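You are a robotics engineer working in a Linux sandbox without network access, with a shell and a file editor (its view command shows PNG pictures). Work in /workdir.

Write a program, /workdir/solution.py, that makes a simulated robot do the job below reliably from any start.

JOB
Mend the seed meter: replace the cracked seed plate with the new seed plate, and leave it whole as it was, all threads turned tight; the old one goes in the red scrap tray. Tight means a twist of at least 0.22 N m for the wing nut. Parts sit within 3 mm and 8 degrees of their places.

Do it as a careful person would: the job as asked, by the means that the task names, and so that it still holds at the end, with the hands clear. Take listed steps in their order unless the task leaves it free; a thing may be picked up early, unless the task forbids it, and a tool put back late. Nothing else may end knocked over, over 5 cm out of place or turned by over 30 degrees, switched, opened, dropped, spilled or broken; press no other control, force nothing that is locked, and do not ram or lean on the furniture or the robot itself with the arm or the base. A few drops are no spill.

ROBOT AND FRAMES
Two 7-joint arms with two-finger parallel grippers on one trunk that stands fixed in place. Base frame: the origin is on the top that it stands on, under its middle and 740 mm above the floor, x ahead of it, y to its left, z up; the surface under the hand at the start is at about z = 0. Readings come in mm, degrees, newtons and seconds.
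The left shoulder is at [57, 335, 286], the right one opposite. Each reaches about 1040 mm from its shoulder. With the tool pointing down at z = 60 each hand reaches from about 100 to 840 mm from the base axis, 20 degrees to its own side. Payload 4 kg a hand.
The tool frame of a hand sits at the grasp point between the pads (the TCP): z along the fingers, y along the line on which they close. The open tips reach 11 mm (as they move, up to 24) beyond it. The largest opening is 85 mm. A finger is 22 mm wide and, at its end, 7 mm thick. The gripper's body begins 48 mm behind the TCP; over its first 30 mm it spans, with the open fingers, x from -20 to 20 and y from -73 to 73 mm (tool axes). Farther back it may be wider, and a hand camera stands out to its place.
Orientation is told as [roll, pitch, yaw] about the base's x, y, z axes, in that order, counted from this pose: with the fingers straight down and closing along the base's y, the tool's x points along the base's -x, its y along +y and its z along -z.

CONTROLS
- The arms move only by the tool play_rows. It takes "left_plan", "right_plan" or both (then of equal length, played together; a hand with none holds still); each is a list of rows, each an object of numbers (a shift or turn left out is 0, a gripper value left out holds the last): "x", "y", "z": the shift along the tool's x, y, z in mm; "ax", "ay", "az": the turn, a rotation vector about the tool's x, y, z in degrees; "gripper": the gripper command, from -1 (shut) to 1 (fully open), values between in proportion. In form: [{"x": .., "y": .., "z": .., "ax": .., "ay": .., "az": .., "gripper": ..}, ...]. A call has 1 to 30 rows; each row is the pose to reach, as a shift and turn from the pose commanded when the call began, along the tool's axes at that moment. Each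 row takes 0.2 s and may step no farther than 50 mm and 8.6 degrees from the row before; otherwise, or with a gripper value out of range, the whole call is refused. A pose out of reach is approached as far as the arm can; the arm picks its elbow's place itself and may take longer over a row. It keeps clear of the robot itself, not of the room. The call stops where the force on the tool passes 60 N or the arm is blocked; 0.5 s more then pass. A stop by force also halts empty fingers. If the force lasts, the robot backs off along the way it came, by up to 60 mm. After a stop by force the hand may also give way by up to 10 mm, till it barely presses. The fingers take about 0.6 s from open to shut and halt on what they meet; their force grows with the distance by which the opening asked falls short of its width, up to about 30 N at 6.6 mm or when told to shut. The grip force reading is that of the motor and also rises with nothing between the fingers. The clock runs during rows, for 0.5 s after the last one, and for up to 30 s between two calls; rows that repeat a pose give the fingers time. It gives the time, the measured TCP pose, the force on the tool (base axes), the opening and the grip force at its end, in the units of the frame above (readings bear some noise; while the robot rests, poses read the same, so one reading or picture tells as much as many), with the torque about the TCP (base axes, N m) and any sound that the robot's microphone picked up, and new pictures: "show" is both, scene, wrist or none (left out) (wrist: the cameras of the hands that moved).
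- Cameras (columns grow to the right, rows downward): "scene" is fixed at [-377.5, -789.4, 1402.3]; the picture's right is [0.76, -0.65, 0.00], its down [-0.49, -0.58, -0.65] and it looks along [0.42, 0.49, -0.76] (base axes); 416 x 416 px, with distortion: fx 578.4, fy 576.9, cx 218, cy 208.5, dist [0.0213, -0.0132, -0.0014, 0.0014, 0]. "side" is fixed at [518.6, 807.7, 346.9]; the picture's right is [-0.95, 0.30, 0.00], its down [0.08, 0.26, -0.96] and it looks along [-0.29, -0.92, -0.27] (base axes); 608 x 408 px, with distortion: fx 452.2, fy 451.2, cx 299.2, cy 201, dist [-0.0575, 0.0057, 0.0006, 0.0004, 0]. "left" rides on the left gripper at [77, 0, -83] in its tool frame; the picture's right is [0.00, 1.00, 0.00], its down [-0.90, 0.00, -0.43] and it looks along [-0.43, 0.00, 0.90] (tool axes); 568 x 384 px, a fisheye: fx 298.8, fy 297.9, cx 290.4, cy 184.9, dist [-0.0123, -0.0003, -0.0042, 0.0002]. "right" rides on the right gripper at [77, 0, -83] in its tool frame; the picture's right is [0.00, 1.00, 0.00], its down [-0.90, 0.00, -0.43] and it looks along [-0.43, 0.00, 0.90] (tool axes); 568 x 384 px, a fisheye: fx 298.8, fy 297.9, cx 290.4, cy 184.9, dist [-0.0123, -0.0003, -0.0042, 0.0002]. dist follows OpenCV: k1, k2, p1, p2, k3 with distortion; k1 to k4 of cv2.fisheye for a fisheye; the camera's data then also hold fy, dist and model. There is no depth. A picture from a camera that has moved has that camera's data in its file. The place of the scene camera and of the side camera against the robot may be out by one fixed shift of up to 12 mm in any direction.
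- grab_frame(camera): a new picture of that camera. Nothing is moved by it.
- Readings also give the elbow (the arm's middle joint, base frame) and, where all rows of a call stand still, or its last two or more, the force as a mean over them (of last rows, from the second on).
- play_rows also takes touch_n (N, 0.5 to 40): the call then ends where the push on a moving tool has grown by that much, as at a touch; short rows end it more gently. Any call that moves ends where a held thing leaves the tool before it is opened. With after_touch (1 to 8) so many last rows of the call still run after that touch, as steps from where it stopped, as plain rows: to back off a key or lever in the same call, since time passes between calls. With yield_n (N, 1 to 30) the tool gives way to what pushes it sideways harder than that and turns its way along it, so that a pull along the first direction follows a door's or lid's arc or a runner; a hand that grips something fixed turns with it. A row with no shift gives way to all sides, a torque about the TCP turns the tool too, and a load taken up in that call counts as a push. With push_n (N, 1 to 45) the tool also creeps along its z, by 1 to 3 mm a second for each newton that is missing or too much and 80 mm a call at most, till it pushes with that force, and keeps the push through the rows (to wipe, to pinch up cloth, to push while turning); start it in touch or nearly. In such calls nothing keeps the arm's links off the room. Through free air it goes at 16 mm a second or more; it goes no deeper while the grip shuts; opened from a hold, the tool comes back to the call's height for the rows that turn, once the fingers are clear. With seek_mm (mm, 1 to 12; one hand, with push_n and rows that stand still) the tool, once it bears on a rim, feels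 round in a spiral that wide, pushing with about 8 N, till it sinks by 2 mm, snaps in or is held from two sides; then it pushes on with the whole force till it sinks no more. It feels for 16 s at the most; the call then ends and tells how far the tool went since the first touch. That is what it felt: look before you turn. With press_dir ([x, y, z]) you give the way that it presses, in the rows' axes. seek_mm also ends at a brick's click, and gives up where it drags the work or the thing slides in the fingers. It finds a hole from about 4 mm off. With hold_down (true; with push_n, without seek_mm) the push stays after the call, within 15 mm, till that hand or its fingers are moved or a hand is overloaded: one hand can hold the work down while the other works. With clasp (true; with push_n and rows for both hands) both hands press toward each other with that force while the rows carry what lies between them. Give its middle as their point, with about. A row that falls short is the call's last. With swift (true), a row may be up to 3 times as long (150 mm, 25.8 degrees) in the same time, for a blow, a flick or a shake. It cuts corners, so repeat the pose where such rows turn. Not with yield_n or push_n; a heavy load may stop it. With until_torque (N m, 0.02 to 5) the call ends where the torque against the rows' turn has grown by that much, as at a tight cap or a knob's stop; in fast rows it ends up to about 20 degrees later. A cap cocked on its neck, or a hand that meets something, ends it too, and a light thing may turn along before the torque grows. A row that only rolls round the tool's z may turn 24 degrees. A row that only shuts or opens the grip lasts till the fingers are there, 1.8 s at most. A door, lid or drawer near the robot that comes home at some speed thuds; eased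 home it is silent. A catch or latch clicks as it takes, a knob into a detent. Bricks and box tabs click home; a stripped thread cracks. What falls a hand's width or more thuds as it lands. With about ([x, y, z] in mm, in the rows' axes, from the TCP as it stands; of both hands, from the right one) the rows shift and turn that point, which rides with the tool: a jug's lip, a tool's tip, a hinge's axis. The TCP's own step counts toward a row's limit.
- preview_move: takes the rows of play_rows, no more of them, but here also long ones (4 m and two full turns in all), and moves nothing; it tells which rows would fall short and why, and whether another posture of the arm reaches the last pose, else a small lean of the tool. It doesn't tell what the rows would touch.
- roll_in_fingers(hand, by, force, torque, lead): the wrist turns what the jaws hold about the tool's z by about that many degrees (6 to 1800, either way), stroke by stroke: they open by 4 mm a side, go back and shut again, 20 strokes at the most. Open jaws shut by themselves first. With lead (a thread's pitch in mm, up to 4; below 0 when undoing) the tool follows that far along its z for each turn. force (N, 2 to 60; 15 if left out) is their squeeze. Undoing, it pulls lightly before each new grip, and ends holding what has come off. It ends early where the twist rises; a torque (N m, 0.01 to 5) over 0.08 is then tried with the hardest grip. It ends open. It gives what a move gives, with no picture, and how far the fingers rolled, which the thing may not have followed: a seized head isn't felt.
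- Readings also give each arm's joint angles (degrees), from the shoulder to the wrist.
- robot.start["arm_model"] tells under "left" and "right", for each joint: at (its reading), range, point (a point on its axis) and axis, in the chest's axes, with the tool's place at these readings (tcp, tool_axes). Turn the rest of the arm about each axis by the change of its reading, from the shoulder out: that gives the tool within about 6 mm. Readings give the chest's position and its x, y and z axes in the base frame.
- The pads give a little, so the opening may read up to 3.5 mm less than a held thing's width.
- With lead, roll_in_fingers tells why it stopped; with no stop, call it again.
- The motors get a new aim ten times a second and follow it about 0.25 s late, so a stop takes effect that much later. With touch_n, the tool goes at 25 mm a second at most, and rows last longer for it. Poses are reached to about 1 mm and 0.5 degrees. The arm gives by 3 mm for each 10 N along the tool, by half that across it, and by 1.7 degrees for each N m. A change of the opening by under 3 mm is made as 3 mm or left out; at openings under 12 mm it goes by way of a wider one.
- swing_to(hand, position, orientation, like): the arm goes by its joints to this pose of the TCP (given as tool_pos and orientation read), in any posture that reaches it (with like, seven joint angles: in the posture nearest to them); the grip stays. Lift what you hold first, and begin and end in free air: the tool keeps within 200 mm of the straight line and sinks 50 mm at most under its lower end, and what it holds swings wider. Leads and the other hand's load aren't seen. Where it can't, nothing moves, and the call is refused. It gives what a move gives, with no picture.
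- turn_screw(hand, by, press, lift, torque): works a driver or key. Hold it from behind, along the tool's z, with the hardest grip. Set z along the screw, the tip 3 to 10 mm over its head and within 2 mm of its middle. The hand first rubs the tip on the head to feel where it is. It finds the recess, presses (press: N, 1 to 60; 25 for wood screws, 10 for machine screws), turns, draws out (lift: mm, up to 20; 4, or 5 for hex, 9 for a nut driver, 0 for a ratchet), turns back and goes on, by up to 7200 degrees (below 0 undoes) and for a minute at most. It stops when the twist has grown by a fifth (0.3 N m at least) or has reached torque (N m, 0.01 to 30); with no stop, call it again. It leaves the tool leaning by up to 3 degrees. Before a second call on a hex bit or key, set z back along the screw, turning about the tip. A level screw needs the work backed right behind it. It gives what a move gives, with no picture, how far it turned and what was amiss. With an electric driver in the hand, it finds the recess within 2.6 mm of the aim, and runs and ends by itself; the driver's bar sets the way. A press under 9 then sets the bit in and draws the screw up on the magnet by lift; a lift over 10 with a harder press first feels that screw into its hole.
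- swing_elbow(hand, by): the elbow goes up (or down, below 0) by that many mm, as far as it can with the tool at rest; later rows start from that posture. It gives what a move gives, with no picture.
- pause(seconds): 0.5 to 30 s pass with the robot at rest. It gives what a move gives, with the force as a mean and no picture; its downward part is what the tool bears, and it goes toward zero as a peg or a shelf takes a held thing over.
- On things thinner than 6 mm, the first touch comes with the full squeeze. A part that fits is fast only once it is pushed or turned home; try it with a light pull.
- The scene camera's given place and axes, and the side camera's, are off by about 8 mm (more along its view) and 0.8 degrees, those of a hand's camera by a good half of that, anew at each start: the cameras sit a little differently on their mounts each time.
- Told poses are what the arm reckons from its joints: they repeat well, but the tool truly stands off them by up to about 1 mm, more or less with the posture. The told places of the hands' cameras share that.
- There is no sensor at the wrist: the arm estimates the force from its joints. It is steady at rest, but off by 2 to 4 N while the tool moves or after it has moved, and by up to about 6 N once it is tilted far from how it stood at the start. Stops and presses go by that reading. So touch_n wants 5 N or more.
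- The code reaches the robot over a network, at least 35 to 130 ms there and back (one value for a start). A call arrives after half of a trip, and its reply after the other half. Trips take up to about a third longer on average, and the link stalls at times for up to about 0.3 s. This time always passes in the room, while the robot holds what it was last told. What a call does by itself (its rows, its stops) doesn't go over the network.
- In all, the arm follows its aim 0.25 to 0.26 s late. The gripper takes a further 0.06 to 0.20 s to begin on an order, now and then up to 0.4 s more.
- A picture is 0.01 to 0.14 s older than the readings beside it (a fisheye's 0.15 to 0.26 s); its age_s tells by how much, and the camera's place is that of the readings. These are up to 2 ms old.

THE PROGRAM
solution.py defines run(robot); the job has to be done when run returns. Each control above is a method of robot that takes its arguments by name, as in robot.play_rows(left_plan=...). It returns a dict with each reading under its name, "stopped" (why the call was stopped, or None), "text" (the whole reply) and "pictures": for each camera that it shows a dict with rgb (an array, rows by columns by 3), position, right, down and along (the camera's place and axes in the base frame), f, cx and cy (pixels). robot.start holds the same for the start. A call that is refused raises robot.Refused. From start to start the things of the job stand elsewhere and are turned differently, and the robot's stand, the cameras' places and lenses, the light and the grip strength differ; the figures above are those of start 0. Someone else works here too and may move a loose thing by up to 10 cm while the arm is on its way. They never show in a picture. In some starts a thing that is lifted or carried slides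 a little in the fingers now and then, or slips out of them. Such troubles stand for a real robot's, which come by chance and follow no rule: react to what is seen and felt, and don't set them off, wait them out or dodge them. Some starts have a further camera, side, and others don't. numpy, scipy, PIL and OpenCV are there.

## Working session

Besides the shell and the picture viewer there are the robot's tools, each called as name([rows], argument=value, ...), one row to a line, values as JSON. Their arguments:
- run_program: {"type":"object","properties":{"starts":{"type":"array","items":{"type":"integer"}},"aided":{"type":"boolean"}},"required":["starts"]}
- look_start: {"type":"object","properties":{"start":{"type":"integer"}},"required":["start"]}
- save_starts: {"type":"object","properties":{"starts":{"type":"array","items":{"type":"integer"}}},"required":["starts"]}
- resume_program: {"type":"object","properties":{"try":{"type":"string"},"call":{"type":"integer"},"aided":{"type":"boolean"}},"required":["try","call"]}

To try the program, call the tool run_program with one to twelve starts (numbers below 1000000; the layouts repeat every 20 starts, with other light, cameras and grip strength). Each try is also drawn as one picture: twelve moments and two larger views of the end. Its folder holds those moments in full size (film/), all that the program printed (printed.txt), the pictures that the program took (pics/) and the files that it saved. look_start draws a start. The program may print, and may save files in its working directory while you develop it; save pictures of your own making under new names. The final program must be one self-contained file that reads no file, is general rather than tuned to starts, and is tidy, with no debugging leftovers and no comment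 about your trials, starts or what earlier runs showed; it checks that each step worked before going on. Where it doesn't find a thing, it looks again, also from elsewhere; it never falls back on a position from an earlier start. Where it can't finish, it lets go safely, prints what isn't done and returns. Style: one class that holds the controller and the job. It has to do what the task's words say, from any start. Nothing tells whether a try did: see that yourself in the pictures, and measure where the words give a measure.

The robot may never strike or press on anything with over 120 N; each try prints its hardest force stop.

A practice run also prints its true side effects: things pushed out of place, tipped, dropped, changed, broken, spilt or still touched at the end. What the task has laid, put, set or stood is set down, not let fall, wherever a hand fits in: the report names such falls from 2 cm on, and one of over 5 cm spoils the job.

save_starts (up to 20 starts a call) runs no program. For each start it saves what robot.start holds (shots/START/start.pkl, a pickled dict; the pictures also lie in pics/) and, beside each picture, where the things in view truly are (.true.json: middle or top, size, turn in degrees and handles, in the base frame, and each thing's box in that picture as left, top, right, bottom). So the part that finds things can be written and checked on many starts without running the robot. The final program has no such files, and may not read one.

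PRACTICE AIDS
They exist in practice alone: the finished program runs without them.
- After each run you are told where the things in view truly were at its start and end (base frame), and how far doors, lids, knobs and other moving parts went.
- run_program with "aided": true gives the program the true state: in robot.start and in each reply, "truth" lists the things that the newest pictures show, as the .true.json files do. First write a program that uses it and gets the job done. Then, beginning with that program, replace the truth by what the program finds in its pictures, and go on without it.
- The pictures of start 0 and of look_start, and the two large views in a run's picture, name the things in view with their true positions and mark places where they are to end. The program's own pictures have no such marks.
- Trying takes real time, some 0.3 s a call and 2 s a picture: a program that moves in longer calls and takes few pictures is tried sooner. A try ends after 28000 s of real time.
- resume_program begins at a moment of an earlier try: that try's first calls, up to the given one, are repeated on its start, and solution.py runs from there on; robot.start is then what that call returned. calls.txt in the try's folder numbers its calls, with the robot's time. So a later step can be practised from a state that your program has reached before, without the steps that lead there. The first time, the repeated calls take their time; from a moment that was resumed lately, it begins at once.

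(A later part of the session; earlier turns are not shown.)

```bash
cd /workdir; cat src/c_vision.py
```

```text
# ---------------------------------------------------------------- pictures

BENCH_COLOUR = np.array([100.0, 124.0, 150.0])
RESTING = (5, 5, 0.3, 0.3, 0.3, 8)      # how far a fit may shift and turn a thing that rests on a flat top
LOOSE = (5, 5, 5, 15, 15, 15)           # and one that may lie any way


def colour_masks(rgb):
    """Sorts the pixels by colour, with the blue bench as the reference for white and brightness."""
    hue, strength, value = cv2.split(cv2.cvtColor(rgb, cv2.COLOR_RGB2HSV))
    bench = (abs(hue - 212) < 22) & (strength > 0.17) & (value > 60)
    if bench.sum() > 2000:
        rgb = (rgb * BENCH_COLOUR / np.median(rgb[bench], axis=0)).astype(np.float32)
        hue, strength, value = cv2.split(cv2.cvtColor(rgb, cv2.COLOR_RGB2HSV))
    masks = {
        'bench': (abs(hue - 212) < 25) & (strength > 0.2) & (value > 70),
        'green': (abs(hue - 132) < 38) & (strength > 0.25) & (value > 35),
        'red': (abs(wrapped(hue - 3)) < 17) & (strength > 0.35) & (value > 50),
        'yellow': (abs(hue - 48) < 26) & (strength > 0.3) & (value > 45),
        'pale': (strength < 0.24) & (value > 120),
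        'dark': (strength < 0.35) & (value < 105),
    }
    return {name: mask.astype(np.float32) for name, mask in masks.items()}


def make_view(picture, tool, opening):
    """A hand camera's picture, made ready for matching colours and edges."""
    rgb = cv2.GaussianBlur(picture['rgb'].astype(np.float32), (0, 0), 0.6)
    tone = np.sqrt(rgb * 255)
    dx, dy = (cv2.Sobel(tone, cv2.CV_32F, *order) / 8 for order in ((1, 0), (0, 1)))
    energy = (dx * dx + dy * dy).sum(axis=2)
    grain = max(2.0, 2.5 * math.sqrt(np.median(energy)))
    lines = np.dstack([(dx * dx - dy * dy).sum(axis=2), (2 * dx * dy).sum(axis=2)])
    told = shift(*picture['position'])
    axes = np.column_stack([picture['right'], picture['down'], picture['along']])
    told[:3, :3] = Rotation.from_matrix(axes).as_matrix()
    return SimpleNamespace(
        rgb=rgb, masks=colour_masks(cv2.GaussianBlur(rgb, (0, 0), 0.8)), grain=grain,
        lines=lines / (energy + 4 * grain ** 2)[..., None], told=told, eye=told,
        tool=tool, fingers=hand_shape(opening), bend=np.r_[np.asarray(picture['dist'])[::-1], 1.0],
        focal=np.array([picture['f'], picture['fy']]), centre=np.array([picture['cx'], picture['cy']]))


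def mounted(view, mount):
    """The view with the camera's true seat on the hand."""
    return SimpleNamespace(**{**vars(view), 'eye': view.told @ mount})


def project(view, points):
    local = (points - view.eye[:3, 3]) @ view.eye[:3, :3]
    radius = np.hypot(local[..., 0], local[..., 1]) + 1e-9
    angle = np.minimum(np.arctan2(radius, local[..., 2]), 1.5)
    scale = angle * np.polyval(view.bend, angle ** 2) / radius
    return local[..., :2] * scale[..., None] * view.focal + view.centre


def in_frame(view, pixels, margin=3):
    height, width = view.rgb.shape[:2]
    inside = ((pixels >= margin) & (pixels < [width - 1 - margin, height - 1 - margin])).all(axis=-1)
    return inside & (np.linalg.norm((pixels - view.centre) / view.focal, axis=-1) < 1.02)


def sample(image, pixels, how=cv2.INTER_LINEAR):
    """The image at a two-dimensional array of pixels."""
    return cv2.remap(image, pixels.astype(np.float32), None, how, borderMode=cv2.BORDER_REPLICATE)


def seen_edges(view, shape, pose, others=()):
    """The shape's edges that the view should show: point, tangent and outward, and which are bold."""
    eye = view.eye[:3, 3]
    edges = shape.edges
    sight = unit(carried(inverse(pose), eye) - edges[:, :3])
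    first, second = (edges[:, 6:9] * sight).sum(axis=1), (edges[:, 9:12] * sight).sum(axis=1)
    outline = (first > 0) != (second > 0)
    crease = (np.minimum(first, second) > 0.15) & ((edges[:, 6:9] * edges[:, 9:12]).sum(axis=1) < 0.75)
    keep = (outline | crease) & (abs((edges[:, 3:6] * sight).sum(axis=1)) < 0.95)
    edges, outline, sight = edges[keep], outline[keep], sight[keep]
    outward = unit(np.cross(edges[:, 3:6], sight))
    outward *= np.sign((outward * (edges[:, 6:9] + edges[:, 9:12])).sum(axis=1, keepdims=True))
    points, beside = carried(pose, edges[:, :3]), carried(pose, edges[:, :3] + outward)
    keep = in_frame(view, project(view, points)) & (first_hit(shape, pose, eye, points, 0.2) > 0.998)
    for other, place in [*others, (view.fingers, view.tool)]:
        keep &= first_hit(other, place, eye, points, 0.3) > 0.995
    free = np.isinf(first_hit(shape, pose, eye, beside)) | (edges[:, 12] > 0)
    bold = ((outline & free) | (edges[:, 13] > 0)) & np.isinf(first_hit(view.fingers, view.tool, eye, beside))
    return np.c_[edges[:, :6], outward][keep], bold[keep]


def edge_pixels(view, edges, pose):
    """Where the edges lie in the picture, and their normals there."""
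    pixels = project(view, carried(pose, edges[:, :3]))
    along = unit(project(view, carried(pose, edges[:, :3] + 0.1 * edges[:, 3:6])) - pixels)
    return pixels, along[:, ::-1] * [1, -1]


def match_edges(view, pixels, normals, reach):
    """The best step in colour across each edge within reach: its offset, and how clear it is."""
    offsets = np.arange(-reach - 1, reach + 1.01, 0.5)
    across = pixels[:, None] + offsets[:, None] * normals[:, None]
    along = (normals[:, ::-1] * [1, -1])[:, None]
    colours = sum(sample(view.rgb, across + k * along, cv2.INTER_CUBIC) for k in (-1, 0, 1)) / 3
    colours *= 8 / np.sqrt(colours.mean(axis=(1, 2), keepdims=True).clip(20))
    steps, offsets = np.linalg.norm(colours[:, 2:] - colours[:, :-2], axis=2), offsets[1:-1]
    peaks = (steps[:, 1:-1] >= steps[:, :-2]) & (steps[:, 1:-1] > steps[:, 2:])
    merit = peaks * np.sqrt(steps[:, 1:-1]) * np.exp(-0.5 * (offsets[1:-1] / reach) ** 2)
    best, row = merit.argmax(axis=1) + 1, np.arange(len(pixels))
    before, step, after = steps[row, best - 1], steps[row, best], steps[row, best + 1]
    finer = np.clip(0.25 * (before - after) / np.minimum(before - 2 * step + after, -1e-6), -0.25, 0.25)
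    return offsets[best] + finer, peaks[row, best - 1] * np.clip((step / view.grain - 0.7) / 2, 0, 1)


def fit_edges(scene_at, spread, reaches=(5, 4, 3, 2, 1.5, 1.5)):
    """Finds the numbers, near zero within their spread, at which a model's edges meet those seen.

    scene_at(numbers) lists (view, shape, pose, others). Also gives the share of the bold edges met.
    """
    spread = np.asarray(spread, float)
    numbers, share = np.zeros(len(spread)), 0.0
    for reach in reaches:
        found = []
        for view, shape, pose, others in scene_at(numbers):
            edges, bold = seen_edges(view, shape, pose, others)
            pixels, normals = edge_pixels(view, edges, pose)
            offsets, clear = match_edges(view, pixels, normals, reach) if len(edges) else np.zeros((2, 0))
            found.append((edges[:, :3], pixels + offsets[:, None] * normals, normals, clear, bold))
        _, targets, normals, clear, bold = map(np.concatenate, zip(*found))
        if bold.sum() < 15:
            return numbers, 0.0

        def misses(trial):
            pixels = [project(view, carried(pose, seen[0]))
                      for (view, _, pose, _), seen in zip(scene_at(trial), found)]
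            return ((np.vstack(pixels) - targets) * normals).sum(axis=1)

        miss = misses(numbers)
        slopes = np.column_stack([(misses(numbers + step) - miss) / 0.01 for step in 0.01 * np.eye(len(spread))])
        step = np.zeros(len(spread))
        for scale in np.geomspace(reach, reach / 4, 6):
            weights = clear * np.where(bold, 0.25, 0.1) / (1 + ((miss + slopes @ step) / scale) ** 2)
            step = -np.linalg.solve(slopes.T @ (weights[:, None] * slopes) + np.diag(spread ** -2.0),
                                    slopes.T @ (weights * miss) + numbers * spread ** -2.0)
        numbers = numbers + step
        share = float(np.mean(((abs(miss + slopes @ step) < 0.7) & (clear > 0.2))[bold]))
    return numbers, share


def inner_pixels(view, edges, pose):
    return project(view, carried(pose, edges[:, :3] - 1.5 * edges[:, 6:9]))


def rough_poses(views, item, poses, offsets, others=(), count=5):
    """The few best matches among the poses, each tried at all the offsets."""
    middle, scores = carried(poses[0], item.middle), np.zeros((len(poses), len(offsets)))
    for view in views:
        slides = (project(view, middle + offsets) - project(view, middle))[:, None]
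        lines = cv2.GaussianBlur(view.lines, (0, 0), max(0.7, view.focal[0] / math.dist(middle, view.eye[:3, 3])))
        for score, pose in zip(scores, poses):
            edges, bold = seen_edges(view, item.shape, pose, others)
            if bold.sum() >= 15:
                edges, bold = edges[::len(edges) // 150 + 1], bold[::len(edges) // 150 + 1]
                pixels, normals = edge_pixels(view, edges, pose)
                ways = np.c_[normals[:, 0] ** 2 - normals[:, 1] ** 2, 2 * normals.prod(axis=1)]
                weights = np.where(bold, 1.0, 0.6)[:, None]
                score += np.tensordot(sample(lines, pixels + slides), ways * weights / weights.sum())
                score += 0.3 * sample(view.masks[item.colour], inner_pixels(view, edges, pose) + slides).mean(axis=1)
    return [shift(*offsets[scores[i].argmax()]) @ poses[i] for i in np.argsort(-scores.max(axis=1))[:count]]


def colour_agreement(views, item, pose, others):
    """From 0 to 1: how well the colours inside the thing's outline, and at its marks, bear out this pose."""
    inside, wrong = [], [0.0]
    for view in views:
        edges, bold = seen_edges(view, item.shape, pose, others)
        if bold.sum() >= 15:
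            inside += list(sample(view.masks[item.colour], inner_pixels(view, edges[bold], pose)[None])[0])
        for point, own in item.marks:
            point = carried(pose, np.array([point]))
            if all(first_hit(*thing, view.eye[:3, 3], point, 0.3)[0] > 0.995
                   for thing in [(item.shape, pose), (view.fingers, view.tool), *others]):
                wrong.append(abs(own - sample(view.masks[item.colour], project(view, point)[None])[0, 0]))
    return min(1.0, 0.2 + 1.6 * np.mean(inside)) * (1 - 0.5 * np.mean(wrong)) if inside else 0.0


def fine_pose(views, item, pose, spread, others=(), axes=np.eye(4), reaches=(4, 3, 2, 1.5, 1.5)):
    """Fits the thing's pose, which may change by about spread along the axes. Gives a merit and the pose."""
    def scene(step):
        return [(view, item.shape, nudged(pose, step, axes), others) for view in views]

    step, share = fit_edges(scene, spread, reaches)
    pose = nudged(pose, step, axes)
    return share * colour_agreement(views, item, pose, others), pose


def best_of(matches):
    return max(matches, key=lambda match: match[0], default=(0.0, None))


def offset_grid(reach, step, first=(1, 0, 0), second=(0, 1, 0)):
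    steps = np.arange(-reach, reach + step / 2, step)
    return (steps[:, None, None] * first + steps[None, :, None] * second).reshape(-1, 3)


def poses_about(views, item, middle, rests, loose, others=()):
    """Matches for a thing with its middle near this point, and turned like one of the rests.

    Unless it is loose, it keeps the height and the tilt that it is given.
    """
    offsets = offset_grid(12, 2.4)
    if loose:
        offsets = np.vstack([offsets + [0, 0, z] for z in (-10, -5, 0, 5, 10)])
    poses = [shift(*middle) @ rest @ shift(*-item.middle) for rest in rests]
    spread = LOOSE if loose else RESTING
    matches = [fine_pose(views, item, pose @ twin, spread, others)
               for pose in rough_poses(views, item, poses, offsets, () if loose else others, 6 // len(item.twins) + 2)
               for twin in item.twins]
    return matches + [fine_pose(views, item, best_of(matches)[1], spread, others)]


def plausibility(item, pose, others, clutter):
    """Marks down a pose at which the thing would be sunk into something, or float."""
    points = carried(pose, item.shape.points)
    gap = min([points[:, 2].min()] + [gap_to(shape, place, points) for shape, place in others])
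    return 0.5 if gap < -3 or map_values(clutter, points).min() < -6 else 0.8 if gap > 4 else 1.0


def yaws_of(item, rest):
    """The rest, turned to all the different yaws."""
    period = item.symmetry if tilt_of(rest) < 10 else 360
    return turned_round([at_origin(rest)], 4 if item.patch[1] > 50 else 10, max(period, 1))


# ---------------------------------------------------------------- maps of the bench

BENCH_CELL = 4.0
BENCH_GRID = np.stack(np.meshgrid(np.arange(-156, 660, BENCH_CELL), np.arange(-696, 696, BENCH_CELL), [0.0],
                                  indexing='ij'), axis=-1)[:, :, 0]


def cell_index(cells, points):
    """The cells of these points in a map of the bench, however fine it is."""
    size = BENCH_CELL * len(BENCH_GRID) / len(cells)
    index = ((points[..., :2] - BENCH_GRID[0, 0, :2] + BENCH_CELL / 2) // size).astype(int)
    index = index.clip(0, np.array(cells.shape[:2]) - 1)
    return index[..., 0], index[..., 1]


def map_values(cells, points):
    return cells[cell_index(cells, points)]


def hidden_cells(view, things, margin, height=0.0):
    """The bench's cells, raised by height, that these (shape, pose) hide when grown by the margin."""
    coarse = BENCH_GRID[1::3, 1::3] + [0, 0, height]
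    hidden = np.zeros(coarse.shape[:2], np.uint8)
    for shape, pose in things:
        hits = first_hit(shape, pose, view.eye[:3, 3], coarse.reshape(-1, 3), -margin)
        hidden |= (hits < 1.1).reshape(hidden.shape)
    return cv2.resize(hidden, BENCH_GRID.shape[1::-1], interpolation=cv2.INTER_NEAREST) > 0


def bench_map(view, mask, height=0.0):
    """A mask of the view at the bench's cells, raised by height, and which of these are in sight."""
    pixels = project(view, BENCH_GRID + [0, 0, height])
    in_sight = in_frame(view, pixels) & ~hidden_cells(view, [(view.fingers, view.tool)], 2.5, height)
    return sample(mask, pixels) * in_sight, in_sight


def room_map(blocked):
    """The distance of each cell from the blocked ones, below zero inside them. Specks don't count."""
    blocked = cv2.morphologyEx(blocked.astype(np.uint8), cv2.MORPH_OPEN, np.ones((3, 3), np.uint8))
    return BENCH_CELL * (cv2.distanceTransform(1 - blocked, cv2.DIST_L2, 5).clip(0, 1000)
                         - cv2.distanceTransform(blocked, cv2.DIST_L2, 5).clip(0, 1000))


def grown(heights, cells):
    return cv2.dilate(heights, cv2.getStructuringElement(cv2.MORPH_ELLIPSE, (2 * cells + 1, 2 * cells + 1)))


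def relief_map(things, clutter):
    """The height of all that stands on the bench, in three layers: grown sideways by 2, 6 and 14 mm."""
    heights = cv2.resize((5 * (5 - clutter)).clip(0, 300), None, fx=2, fy=2)
    for shape, pose in things:
        points = carried(pose, shape.points)
        (x0, y0, _), (x1, y1, _) = points.min(axis=0), points.max(axis=0)
        feet = np.mgrid[x0:x1:1.9, y0:y1:1.9, :1].reshape(3, -1).T
        feet[:, 2] = 1e5 * (1 - first_hit(shape, pose, pose[:3, 3] * [1, 1, 0] + [0, 0, 1e5], feet).clip(0, 1))
        points = np.vstack([points, feet])
        np.maximum.at(heights, cell_index(heights, points), points[:, 2])
    return np.dstack([grown(heights, cells) for cells in (1, 3, 7)])


def unexplained(view, colour, coats):
    """Where the view has this colour, though the (points, colour) of known things don't or have another shade."""
    expected = np.zeros(view.rgb.shape[:2], np.uint8)
    for points, coat in sorted(coats, key=lambda coat: coat[0][:, 2].min()):
        cv2.fillConvexPoly(expected, cv2.convexHull(project(view, points).round().astype(np.int32)), int(coat == colour))
    if not expected.any():
        return view.masks[colour]
    shade = view.rgb.mean(axis=2)
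    unlike = abs(shade / np.median(shade[expected > 0]) - 1) > 0.1
    return view.masks[colour] * np.where(grown(expected, 2) == 0, 1, 0.7 * unlike).astype(np.float32)


def patches(views, item, coats, heights, ceiling, count=6):
    """The few points, at these heights and under the ceiling map, about which the views show the thing's colour."""
    inner, outer = item.patch
    reach = int((outer + 24) / BENCH_CELL)
    radius = BENCH_CELL * np.hypot(*np.mgrid[-reach:reach + 1, -reach:reach + 1])
    inside, around = (radius >= inner) & (radius <= outer), (radius > outer + 12) & (radius <= outer + 24)
    masks, scores = [unexplained(view, item.colour, coats) for view in views], []
    for height in heights:
        votes, voters = np.sum([bench_map(view, mask, height) for view, mask in zip(views, masks)], axis=0)
        agreed = (votes / np.maximum(voters, 1)) ** 2 * (voters / len(views)) ** 0.25
        scores.append(cv2.filter2D(agreed, -1, inside / inside.sum() - around / around.sum()) * (height <= ceiling))
    scores, found = np.array(scores), []
    while len(found) < count and scores.max() > 0.1:
        level, *cell = np.unravel_index(scores.argmax(), scores.shape)
        found.append(BENCH_GRID[tuple(cell)] + [0, 0, heights[level]])
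        scores[:, np.linalg.norm((BENCH_GRID - found[-1])[..., :2], axis=2) < outer + 8] = 0
    return found
```

```bash
cd /workdir; sed -n 1,420p src/d_job.py
```

```text
# ---------------------------------------------------------------- the controller and the job

CRUISE = 170.0          # TCP height at which an empty hand passes over the meter
HIGH = 390.0            # TCP height above everything on the bench
CARRY = 102.0           # height of a carried part's underside
LOOK = 45.0             # how far above a grip the hand takes its last look
STEEP = 45.0            # a lean of the tool that is only taken up and given up from the straight pose
NUT_ROOM = 54.0         # the opening at which the fingers turn freely round the wing nut
STOP_TORQUE = 0.35      # ends a tightening stroke, N m
PROOF_TORQUE = 0.42     # the nut has to bear this, N m
GOOD_MATCH = 0.58
FAIR_MATCH = 0.4        # is enough for a part that is seen in its seat
TIME_LIMIT = 2400.0


class SeedMeterJob:
    """A step that goes wrong raises RuntimeError; it is then begun again from a new look."""

    def __init__(self, robot):
        self.robot = robot
        self.state = dict(robot.start)
        self.deadline = self.state['time_s'] + TIME_LIMIT
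        self.arms = {hand: self.arm_sizes(hand) for hand in ('left', 'right')}
        self.fixtures = [(TRUNK, shift()), *[(ARM_COLUMN, shift(*arm.shoulder[:2])) for arm in self.arms.values()]]
        self.hand = 'left'
        self.mounts = {}        # each hand camera's true seat, once measured
        self.view = None
        self.places = {}        # where the things were last seen
        self.lost = set()       # parts that may no longer be there
        self.fallen = set()     # parts that slipped and have not been set down since
        self.held = None
        self.hold = None        # the held part's pose in the tool frame
        self.width = None       # and the opening that it should keep
        self.failed_poses = []
        self.bare = np.zeros(BENCH_GRID.shape[:2], bool)
        self.clutter = room_map(self.bare)      # distance from what is not part of the job
        self.relief = None
        self.spots = []

    # ------------------------------------------------------------ the job

    def run(self):
        steps = [
            ('survey the bench', self.survey),
            ('take off the wing nut', lambda: self.take_off('nut')),
            ('take off the cone', lambda: self.take_off('cone')),
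            ('take off the brush', lambda: self.take_off('brush')),
            ('put the cracked plate in the scrap tray', self.scrap_old_plate),
            ('fit the new plate', lambda: self.fit('new plate')),
            ('fit the brush', lambda: self.fit('brush')),
            ('fit the cone', lambda: self.fit('cone')),
            ('put on and tighten the wing nut', self.tighten_nut),
            ('check the work', self.inspect),
        ]
        for number, (title, step) in enumerate(steps):
            if not self.persist(title, step):
                print('Not done:', ', '.join(title for title, _ in steps[number:]))
                break
        else:
            print('The seed meter is mended.')
        self.deadline = self.state['time_s'] + 120
        self.persist('withdraw the hand', self.withdraw)

    def persist(self, title, step, attempts=8):
        for attempt in range(attempts):
            try:
                if attempt > 0:
                    self.free_hand()
                step()
                return True
            except RuntimeError as trouble:
                print(f'{title}: {trouble}')
            except TimeoutError as trouble:
                print(f'{title}: {trouble}')
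                break
        return False

    def survey(self):
        """Clears the view, finds the meter, the tray and the new plate, and charts the bench."""
        self.places, self.mounts = {}, {}
        for self.hand in ('right', 'left'):
            self.move(at_height(self.tool(), max(HIGH, self.tool()[2, 3])) @ shift(x=20), opening=85)
            if self.hand == 'right':
                self.swing(self.parked())
        overview = self.discover('meter')
        views = self.gauge_camera()
        for name in ('old plate', 'brush', 'cone', 'nut'):
            self.places[name] = self.seat(name)
        if not self.track(views, 'nut'):
            raise RuntimeError('the wing nut is not seen on the meter')
        views.insert(0, mounted(overview, self.mounts[self.hand]))
        for name in ('tray', 'new plate'):
            views.append(self.discover(name, views[:1]))
        self.chart(views)

    def take_off(self, name):
        self.bring(name, self.parking_goals, self.is_aside)

    def scrap_old_plate(self):
        if not self.track([self.view], 'tray'):
            self.discover('tray')
        self.bring('old plate', self.tray_goals, self.is_in_tray)

    def fit(self, name):
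        self.bring(name, self.seat_goals, self.is_seated)

    def inspect(self):
        """Looks the meter and the tray over, and puts right what is loose."""
        views = self.look_round(self.places['meter'])
        for name in PARTS:
            if not self.track(views, name):
                self.lost.add(name)
        self.fit('brush')
        if 'old plate' in self.lost or not self.is_in_tray('old plate'):
            self.scrap_old_plate()
        for name in ('new plate', 'cone', 'nut'):
            if name in self.lost:
                self.find(name)
            if not self.is_seated(name):
                raise RuntimeError(f'the {name} is not in its place')

    def withdraw(self):
        if self.held:
            self.move(shift(z=-min(self.load_points()[:, 2]) - 2) @ self.tool(), pace=4, touch_n=6)
            self.release()
        self.free_hand()
        self.move(self.aloft(self.tool()))

    # ------------------------------------------------------------ where things belong

    def seat(self, name):
        return self.places['meter'] @ THINGS[name].seat

    def is_seated(self, name, pose=None):
        """Whether the part is in its place; the nut may still be anywhere on its thread."""
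        offset = inverse(self.seat(name)) @ (self.places[name] if pose is None else pose)
        highest = THREAD_LENGTH + 3 if name == 'nut' else 2.5
        turned = 0 if name in ('nut', 'cone') else wrapped(yaw_of(offset), THINGS[name].symmetry)
        return (np.hypot(*offset[:2, 3]) < 2.5 and -3 < offset[2, 3] < highest
                and tilt_of(offset) < 6 and abs(turned) < 8)

    def is_aside(self, name):
        return self.places[name][2, 3] < 2.5 and tilt_of(self.places[name]) < 8

    def is_in_tray(self, name):
        offset = inverse(self.places['tray']) @ self.places[name]
        return (name not in self.fallen and abs(offset[:2, 3]).max() < 25
                and offset[2, 3] < TRAY_FLOOR + 4 and tilt_of(offset) < 6)

    def seat_goals(self, name, hold):
        """Goals for a part that is held like this are (tool pose, cost, how to put it there)."""
        step = 30 if name in ('nut', 'cone') else THINGS[name].symmetry
        return [(self.seat(name) @ turn(z=yaw) @ inverse(hold), lean_of(hold), self.insert)
                for yaw in range(0, 360, step) if lean_of(hold) < 32]

    def tray_goals(self, name, hold):
        return [(self.places['tray'] @ shift(x, y, TRAY_FLOOR) @ turn(z=yaw) @ inverse(hold),
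                 lean_of(hold) + math.hypot(x, y), self.lay_in_tray)
                for x, y, yaw in itertools.product((-10, 0, 10), (-10, 0, 10), range(0, 360, 30))
                if lean_of(hold) < 32]

    def parking_goals(self, name, hold, width):
        """Free spots of the bench, with the tool leaning so that the part comes as near upright as it can."""
        upright, askew = righting_pitch(hold)
        steepest, goals = np.clip(upright, -40, 80), []
        for pitch in steepest - np.sign(steepest) * np.arange(0, 32 if abs(steepest) > 30 else 1, 8):
            tool = tool_pose((0, 0, 0), 0, pitch)
            part = carried(tool @ hold, THINGS[name].shape.points)
            height = max(-part[:, 2].min(), 1 - carried(tool, hand_points(width))[:, 2].min())
            tool = shift(*-part[:, :2].mean(axis=0), height) @ tool
            cost = 1.5 * (abs(upright - pitch) + askew) + 8 * (height + part[:, 2].min()) + abs(pitch) / 4
            goals += [(spot @ turn(z=yaw) @ tool, cost + extra, self.set_down)
                      for spot, extra in self.spots for yaw in range(0, 360, 30)]
        return goals

    def free_spots(self, name):
        """Bare spots near the meter with room round the part, as (pose, cost)."""
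        bare, in_sight = bench_map(self.view, self.view.masks['bench'])
        newly_covered = in_sight & (bare < 0.5) & ~hidden_cells(self.view, self.others(None), 10)
        room = room_map(~self.bare | newly_covered | (self.relief[::2, ::2, 0] > 0))[::3, ::3].ravel()
        cells = BENCH_GRID[::3, ::3].reshape(-1, 3)
        needed = np.linalg.norm(THINGS[name].shape.points - THINGS[name].middle, axis=1).max() + 8
        costs = (np.linalg.norm(cells - self.places['meter'][:3, 3], axis=1) / 10
                 + np.maximum(0, needed + 40 - room) / 2 + np.where(room < needed, np.inf, 0))
        spots = []
        while len(spots) < 12 and np.isfinite(costs.min()):
            best = cells[costs.argmin()]
            spots.append((shift(*best), costs.min()))
            costs[np.linalg.norm(cells - best, axis=1) < 50] = np.inf
        return [(spot, cost - spots[0][1]) for spot, cost in spots]

    # ------------------------------------------------------------ moving a part

    def bring(self, name, goals, arrived):
        """Takes the part to one of its goals, by way of the bench if it has to be righted, until it is seen there."""
        for _ in range(5):
            if name in self.lost:
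                self.find(name)
            if arrived(name):
                return
            if name == 'nut' and self.is_seated(name):
                self.unscrew_nut()
            else:
                plan = self.approach(name, goals)
                self.grasp(name, plan.pick, plan.width)
                self.lift(name)
            self.put_down(goals)
        raise RuntimeError(f'the {name} does not get to its place')

    def approach(self, name, goals):
        """Hovers over the part until a new look finds it where the plan expects it."""
        for _ in range(5):
            before, plan = self.places[name], self.plan(name, goals)
            self.use(plan.hand)
            self.travel(shift(z=LOOK) @ plan.pick, plan.width + FINGER_ROOM)
            if not self.track([self.look()], name):
                self.find(name)
            elif is_near(before, self.places[name], 8, 10):
                if plan.width == THINGS[name].width and tilt_of(before) < 5:
                    plan.pick = self.places[name] @ inverse(before) @ plan.pick
                else:
                    middles = [carried(pose, THINGS[name].middle) for pose in (before, self.places[name])]
                    plan.pick = shift(*(middles[1] - middles[0])[:2]) @ plan.pick
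                return plan
        raise RuntimeError(f'the {name} does not stay where it is seen')

    def grasp(self, name, pick, width):
        self.lost.add(name)
        self.move(shift(z=LOOK - 15) @ pick)
        self.move(pick, pace=5, settle=1, touch_n=8)
        if math.dist(self.tool()[:3, 3], pick[:3, 3]) > 2.5:
            self.failed_poses.append(pick)
            raise RuntimeError(f'the fingers met something on the way to the {name}')
        self.grip(0)
        self.width = self.opening()
        if not -5 < self.width - width < 6:
            self.failed_poses.append(pick)
            raise RuntimeError(f'the fingers missed the {name}')

    def lift(self, name):
        """Measures how the part sits in the fingers, and raises it."""
        view = self.look()
        merit, pose = fine_pose([view], THINGS[name], self.places[name], (2, 2, 0.5, 1, 1, 5), self.others(name))
        self.held, self.hold = name, inverse(view.tool) @ (pose if merit > GOOD_MATCH else self.places[name])
        self.move(self.raised(self.tool()), pace=15, settle=1)

    def raised(self, tool):
        """The tool pose, lifted as far as needed for its load to pass over the meter."""
        lowest = carried(tool @ self.hold, THINGS[self.held].shape.points)[:, 2].min()
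        return shift(z=max(0, CARRY - lowest)) @ tool

    def put_down(self, goals):
        """Carries the held part to the best of its goals, leaves it there and looks at it."""
        name = self.held
        self.look_at_load()
        goal = self.reachable_goal(goals)
        if lean_of(goal.tool) > STEEP:
            self.move(self.raised(straightened(goal.tool)), pace=25)
        self.move(self.raised(goal.tool), pace=25, settle=2)
        goal.put(goal.tool)
        self.release()
        self.fallen.discard(name)
        if tilt_of(self.places[name]) < 30:
            self.track([self.look()], name)

    def set_down(self, tool):
        self.move(shift(z=18) @ tool, pace=15)
        self.move(shift(z=-5) @ tool, pace=3, touch_n=6)
        if self.tool()[2, 3] > tool[2, 3] + 8:
            self.failed_poses.append(tool)
            raise RuntimeError(f'the {self.held} met something on the way down')

    def lay_in_tray(self, tool):
        before, view = self.places['tray'], self.look()
        if not (self.track([view], 'tray') or self.locate([view], 'tray')):
            raise RuntimeError('the tray is not where it was')
        tool = shift(*(self.places['tray'] - before)[:2, 3]) @ tool
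        self.move(at_height(tool, self.tool()[2, 3]), pace=25)
        self.set_down(tool)

    def insert(self, tool):
        """Lowers the held part on to its stud, shaft or pins."""
        on_meter = inverse(self.places['meter']) @ tool @ self.hold
        home = self.seat(self.held)[2, 3] + (THREAD_LENGTH if self.held == 'nut' else 0)
        entries = THINGS[self.held].entries
        for attempt in range(4):
            for entry in entries:
                self.line_up(on_meter, entry + 4)
            self.move(shift(z=home - 2 - self.load()[2, 3]) @ self.tool(), pace=4, touch_n=7)
            if attempt > 0 and self.load()[2, 3] > home + 2.5:
                down = self.tool()[:3, :3].T @ [0, 0, -1]
                self.play([np.zeros(6)] * 2, push_n=9, seek_mm=3, press_dir=down.round(4).tolist())
            if self.load()[2, 3] < home + 2.5:
                return
            entries = entries[-1:]
            self.move(shift(z=max(0, entries[0] + 5 - self.load()[2, 3])) @ self.tool(), pace=10, settle=2)
        raise RuntimeError(f'the {self.held} does not go home')

    def line_up(self, on_meter, height):
        """Brings the held part over its seat, judging part and meter in the same picture."""
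        self.move(shift(z=height - self.load()[2, 3]) @ self.tool(), pace=4, settle=2, touch_n=8)
        for _ in range(4):
            self.look_at_load()
            self.track_meter(self.view)
            goal = at_height(self.places['meter'] @ on_meter, height)
            if self.held in ('nut', 'cone'):
                goal = goal @ turn(z=yaw_of(inverse(goal) @ self.load()))
            error = between(goal, self.load())
            if np.hypot(*error[:2]) < 0.4 and np.linalg.norm(error[3:]) < 1:
                return
            self.move(goal @ inverse(self.hold), pace=5, settle=2)

    def release(self):
        self.places[self.held] = self.load()
        self.held = None
        self.grip(self.width + FINGER_ROOM)
        self.move(shift(z=LOOK + 15) @ self.tool(), pace=20, settle=2)

    def free_hand(self):
        """After a trouble: parks what the hand still holds, and lifts the hand clear."""
        if self.held:
            self.move(self.raised(self.tool()), pace=15, settle=2)
            if lean_of(self.tool()) > STEEP:
                self.move(self.raised(straightened(self.tool())), settle=2)
            self.put_down(None)
        elif self.tool()[2, 3] < CRUISE - 5 and self.reading('finger_force') > 2:
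            self.grip(self.opening() + 14)
        self.rise()

    # ------------------------------------------------------------ the wing nut

    def reach_for_nut(self, way):
        """Puts the fingers round the nut on the stud, to turn it clockwise (way 1) or back (way -1)."""
        seat = self.seat('nut')
        self.use(min(self.arms, key=lambda hand: 5 * (hand != self.hand) + self.strain(
            hand, tool_pose(seat[:3, 3] + [0, 0, 60], self.free_yaw(hand, seat)))))
        self.travel(self.lookout(seat, CRUISE), NUT_ROOM)
        self.track_meter(self.look())
        if not self.track([self.view], 'nut'):
            self.find('nut')
        if not self.is_seated('nut'):
            raise RuntimeError('the wing nut is not on the stud')
        nut, item = self.places['nut'], THINGS['nut']
        position = np.r_[self.places['meter'][:2, 3], nut[2, 3] + item.floor + tip_length(item.width)]
        middle = self.free_yaw(self.hand, nut)
        middle += wrapped(yaw_of(nut) - 22.5 * way + 90 - middle, 180)
        self.travel(at_height(tool_pose(position, middle), CRUISE), NUT_ROOM, upright_elbow=True)
        self.twist(-90 * way)
        pick = tool_pose(position, middle + 90 * way)
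        self.move(shift(z=LOOK - 15) @ pick, settle=1)
        self.grasp('nut', pick, item.width)

    def turn_nut(self, angle, rise, **options):
        """One stroke with the fingers shut. Tells whether it was stopped."""
        stopped = self.twist(angle, rise, opening=0, **options)
        if not -3 < self.opening() - THINGS['nut'].width < 5:
            raise RuntimeError('the fingers lost the wing nut')
        self.places['nut'] = self.tool() @ inverse(upright_grip(THINGS['nut'], math.copysign(22.5, -angle), 0))
        return stopped

    def unscrew_nut(self):
        """Turns the nut back by half turns until it comes away with a light pull."""
        self.reach_for_nut(-1)
        for stroke in range(1, 25):
            height = self.tool()[2, 3]
            self.turn_nut(-180, THREAD_PITCH / 2 + 2)
            end, slack = self.tool(), 2.0
            if end[2, 3] - height > 1.9 or stroke * THREAD_PITCH / 2 > THREAD_LENGTH:
                self.move(shift(z=10) @ end, pace=2, touch_n=8)
                if self.tool()[2, 3] - end[2, 3] > 4.5:
                    self.places['nut'] = self.tool() @ inverse(end) @ self.places['nut']
                    self.lift('nut')
                    return
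                self.move(at_height(self.tool(), height + THREAD_PITCH / 2), settle=1)
                self.grip(NUT_ROOM)
                slack = self.tool()[2, 3] - height - THREAD_PITCH / 2
            self.twist(180, -slack, opening=NUT_ROOM)
        raise RuntimeError('the wing nut does not come off')

    def tighten_nut(self):
        """Puts the nut on and turns it by half turns until it bears the proof torque."""
        self.fit('nut')
        self.reach_for_nut(1)
        depth = max(0.0, self.places['nut'][2, 3] - self.seat('nut')[2, 3]) + 0.5
        for _ in range(20):
            sink = min(depth, THREAD_PITCH / 2)
            depth -= sink
            start, turned = heading_of(self.tool()), 0.0
            for _ in range(8):
                stopped = self.turn_nut(180 - turned, -sink, until_torque=STOP_TORQUE)
                if stopped and self.proof_torque() > PROOF_TORQUE:
                    self.check_nut_is_down(depth)
                    return
                turned, sink = (start - heading_of(self.tool()) + 60) % 360 - 60, 0.0
                if turned > 165:
                    break
            self.twist(-turned if stopped else -180, opening=NUT_ROOM)
        raise RuntimeError('the wing nut does not get tight')

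    def proof_torque(self):
        """Turns on a little, and gives the twist that the nut bears until the fingers open."""
        self.play([[0, 0, 0, 0, 0, angle] for angle in (4, 8, 12, 12, 12)])
        bearing = self.reading('wrist_torque')[2]
        self.grip(NUT_ROOM)
        return bearing - self.reading('wrist_torque')[2]

    def check_nut_is_down(self, depth):
        """A nut that got tight early, and is seen to stand high, is taken off to be put on afresh."""
        self.move(at_height(self.tool(), CRUISE), pace=20, settle=2)
        if not self.track([self.look()], 'nut') or depth > 3:
            self.find('nut')
        if depth > 3 and self.places['nut'][2, 3] > self.seat('nut')[2, 3] + 3:
            self.take_off('nut')
            raise RuntimeError('the wing nut bound before it was down')

    # ------------------------------------------------------------ choosing a grip and a goal

    def plan(self, name, goals):
        """The hand and the grip that give the easiest reach and the most room, here and at the goal."""
        self.map_room(name)
```

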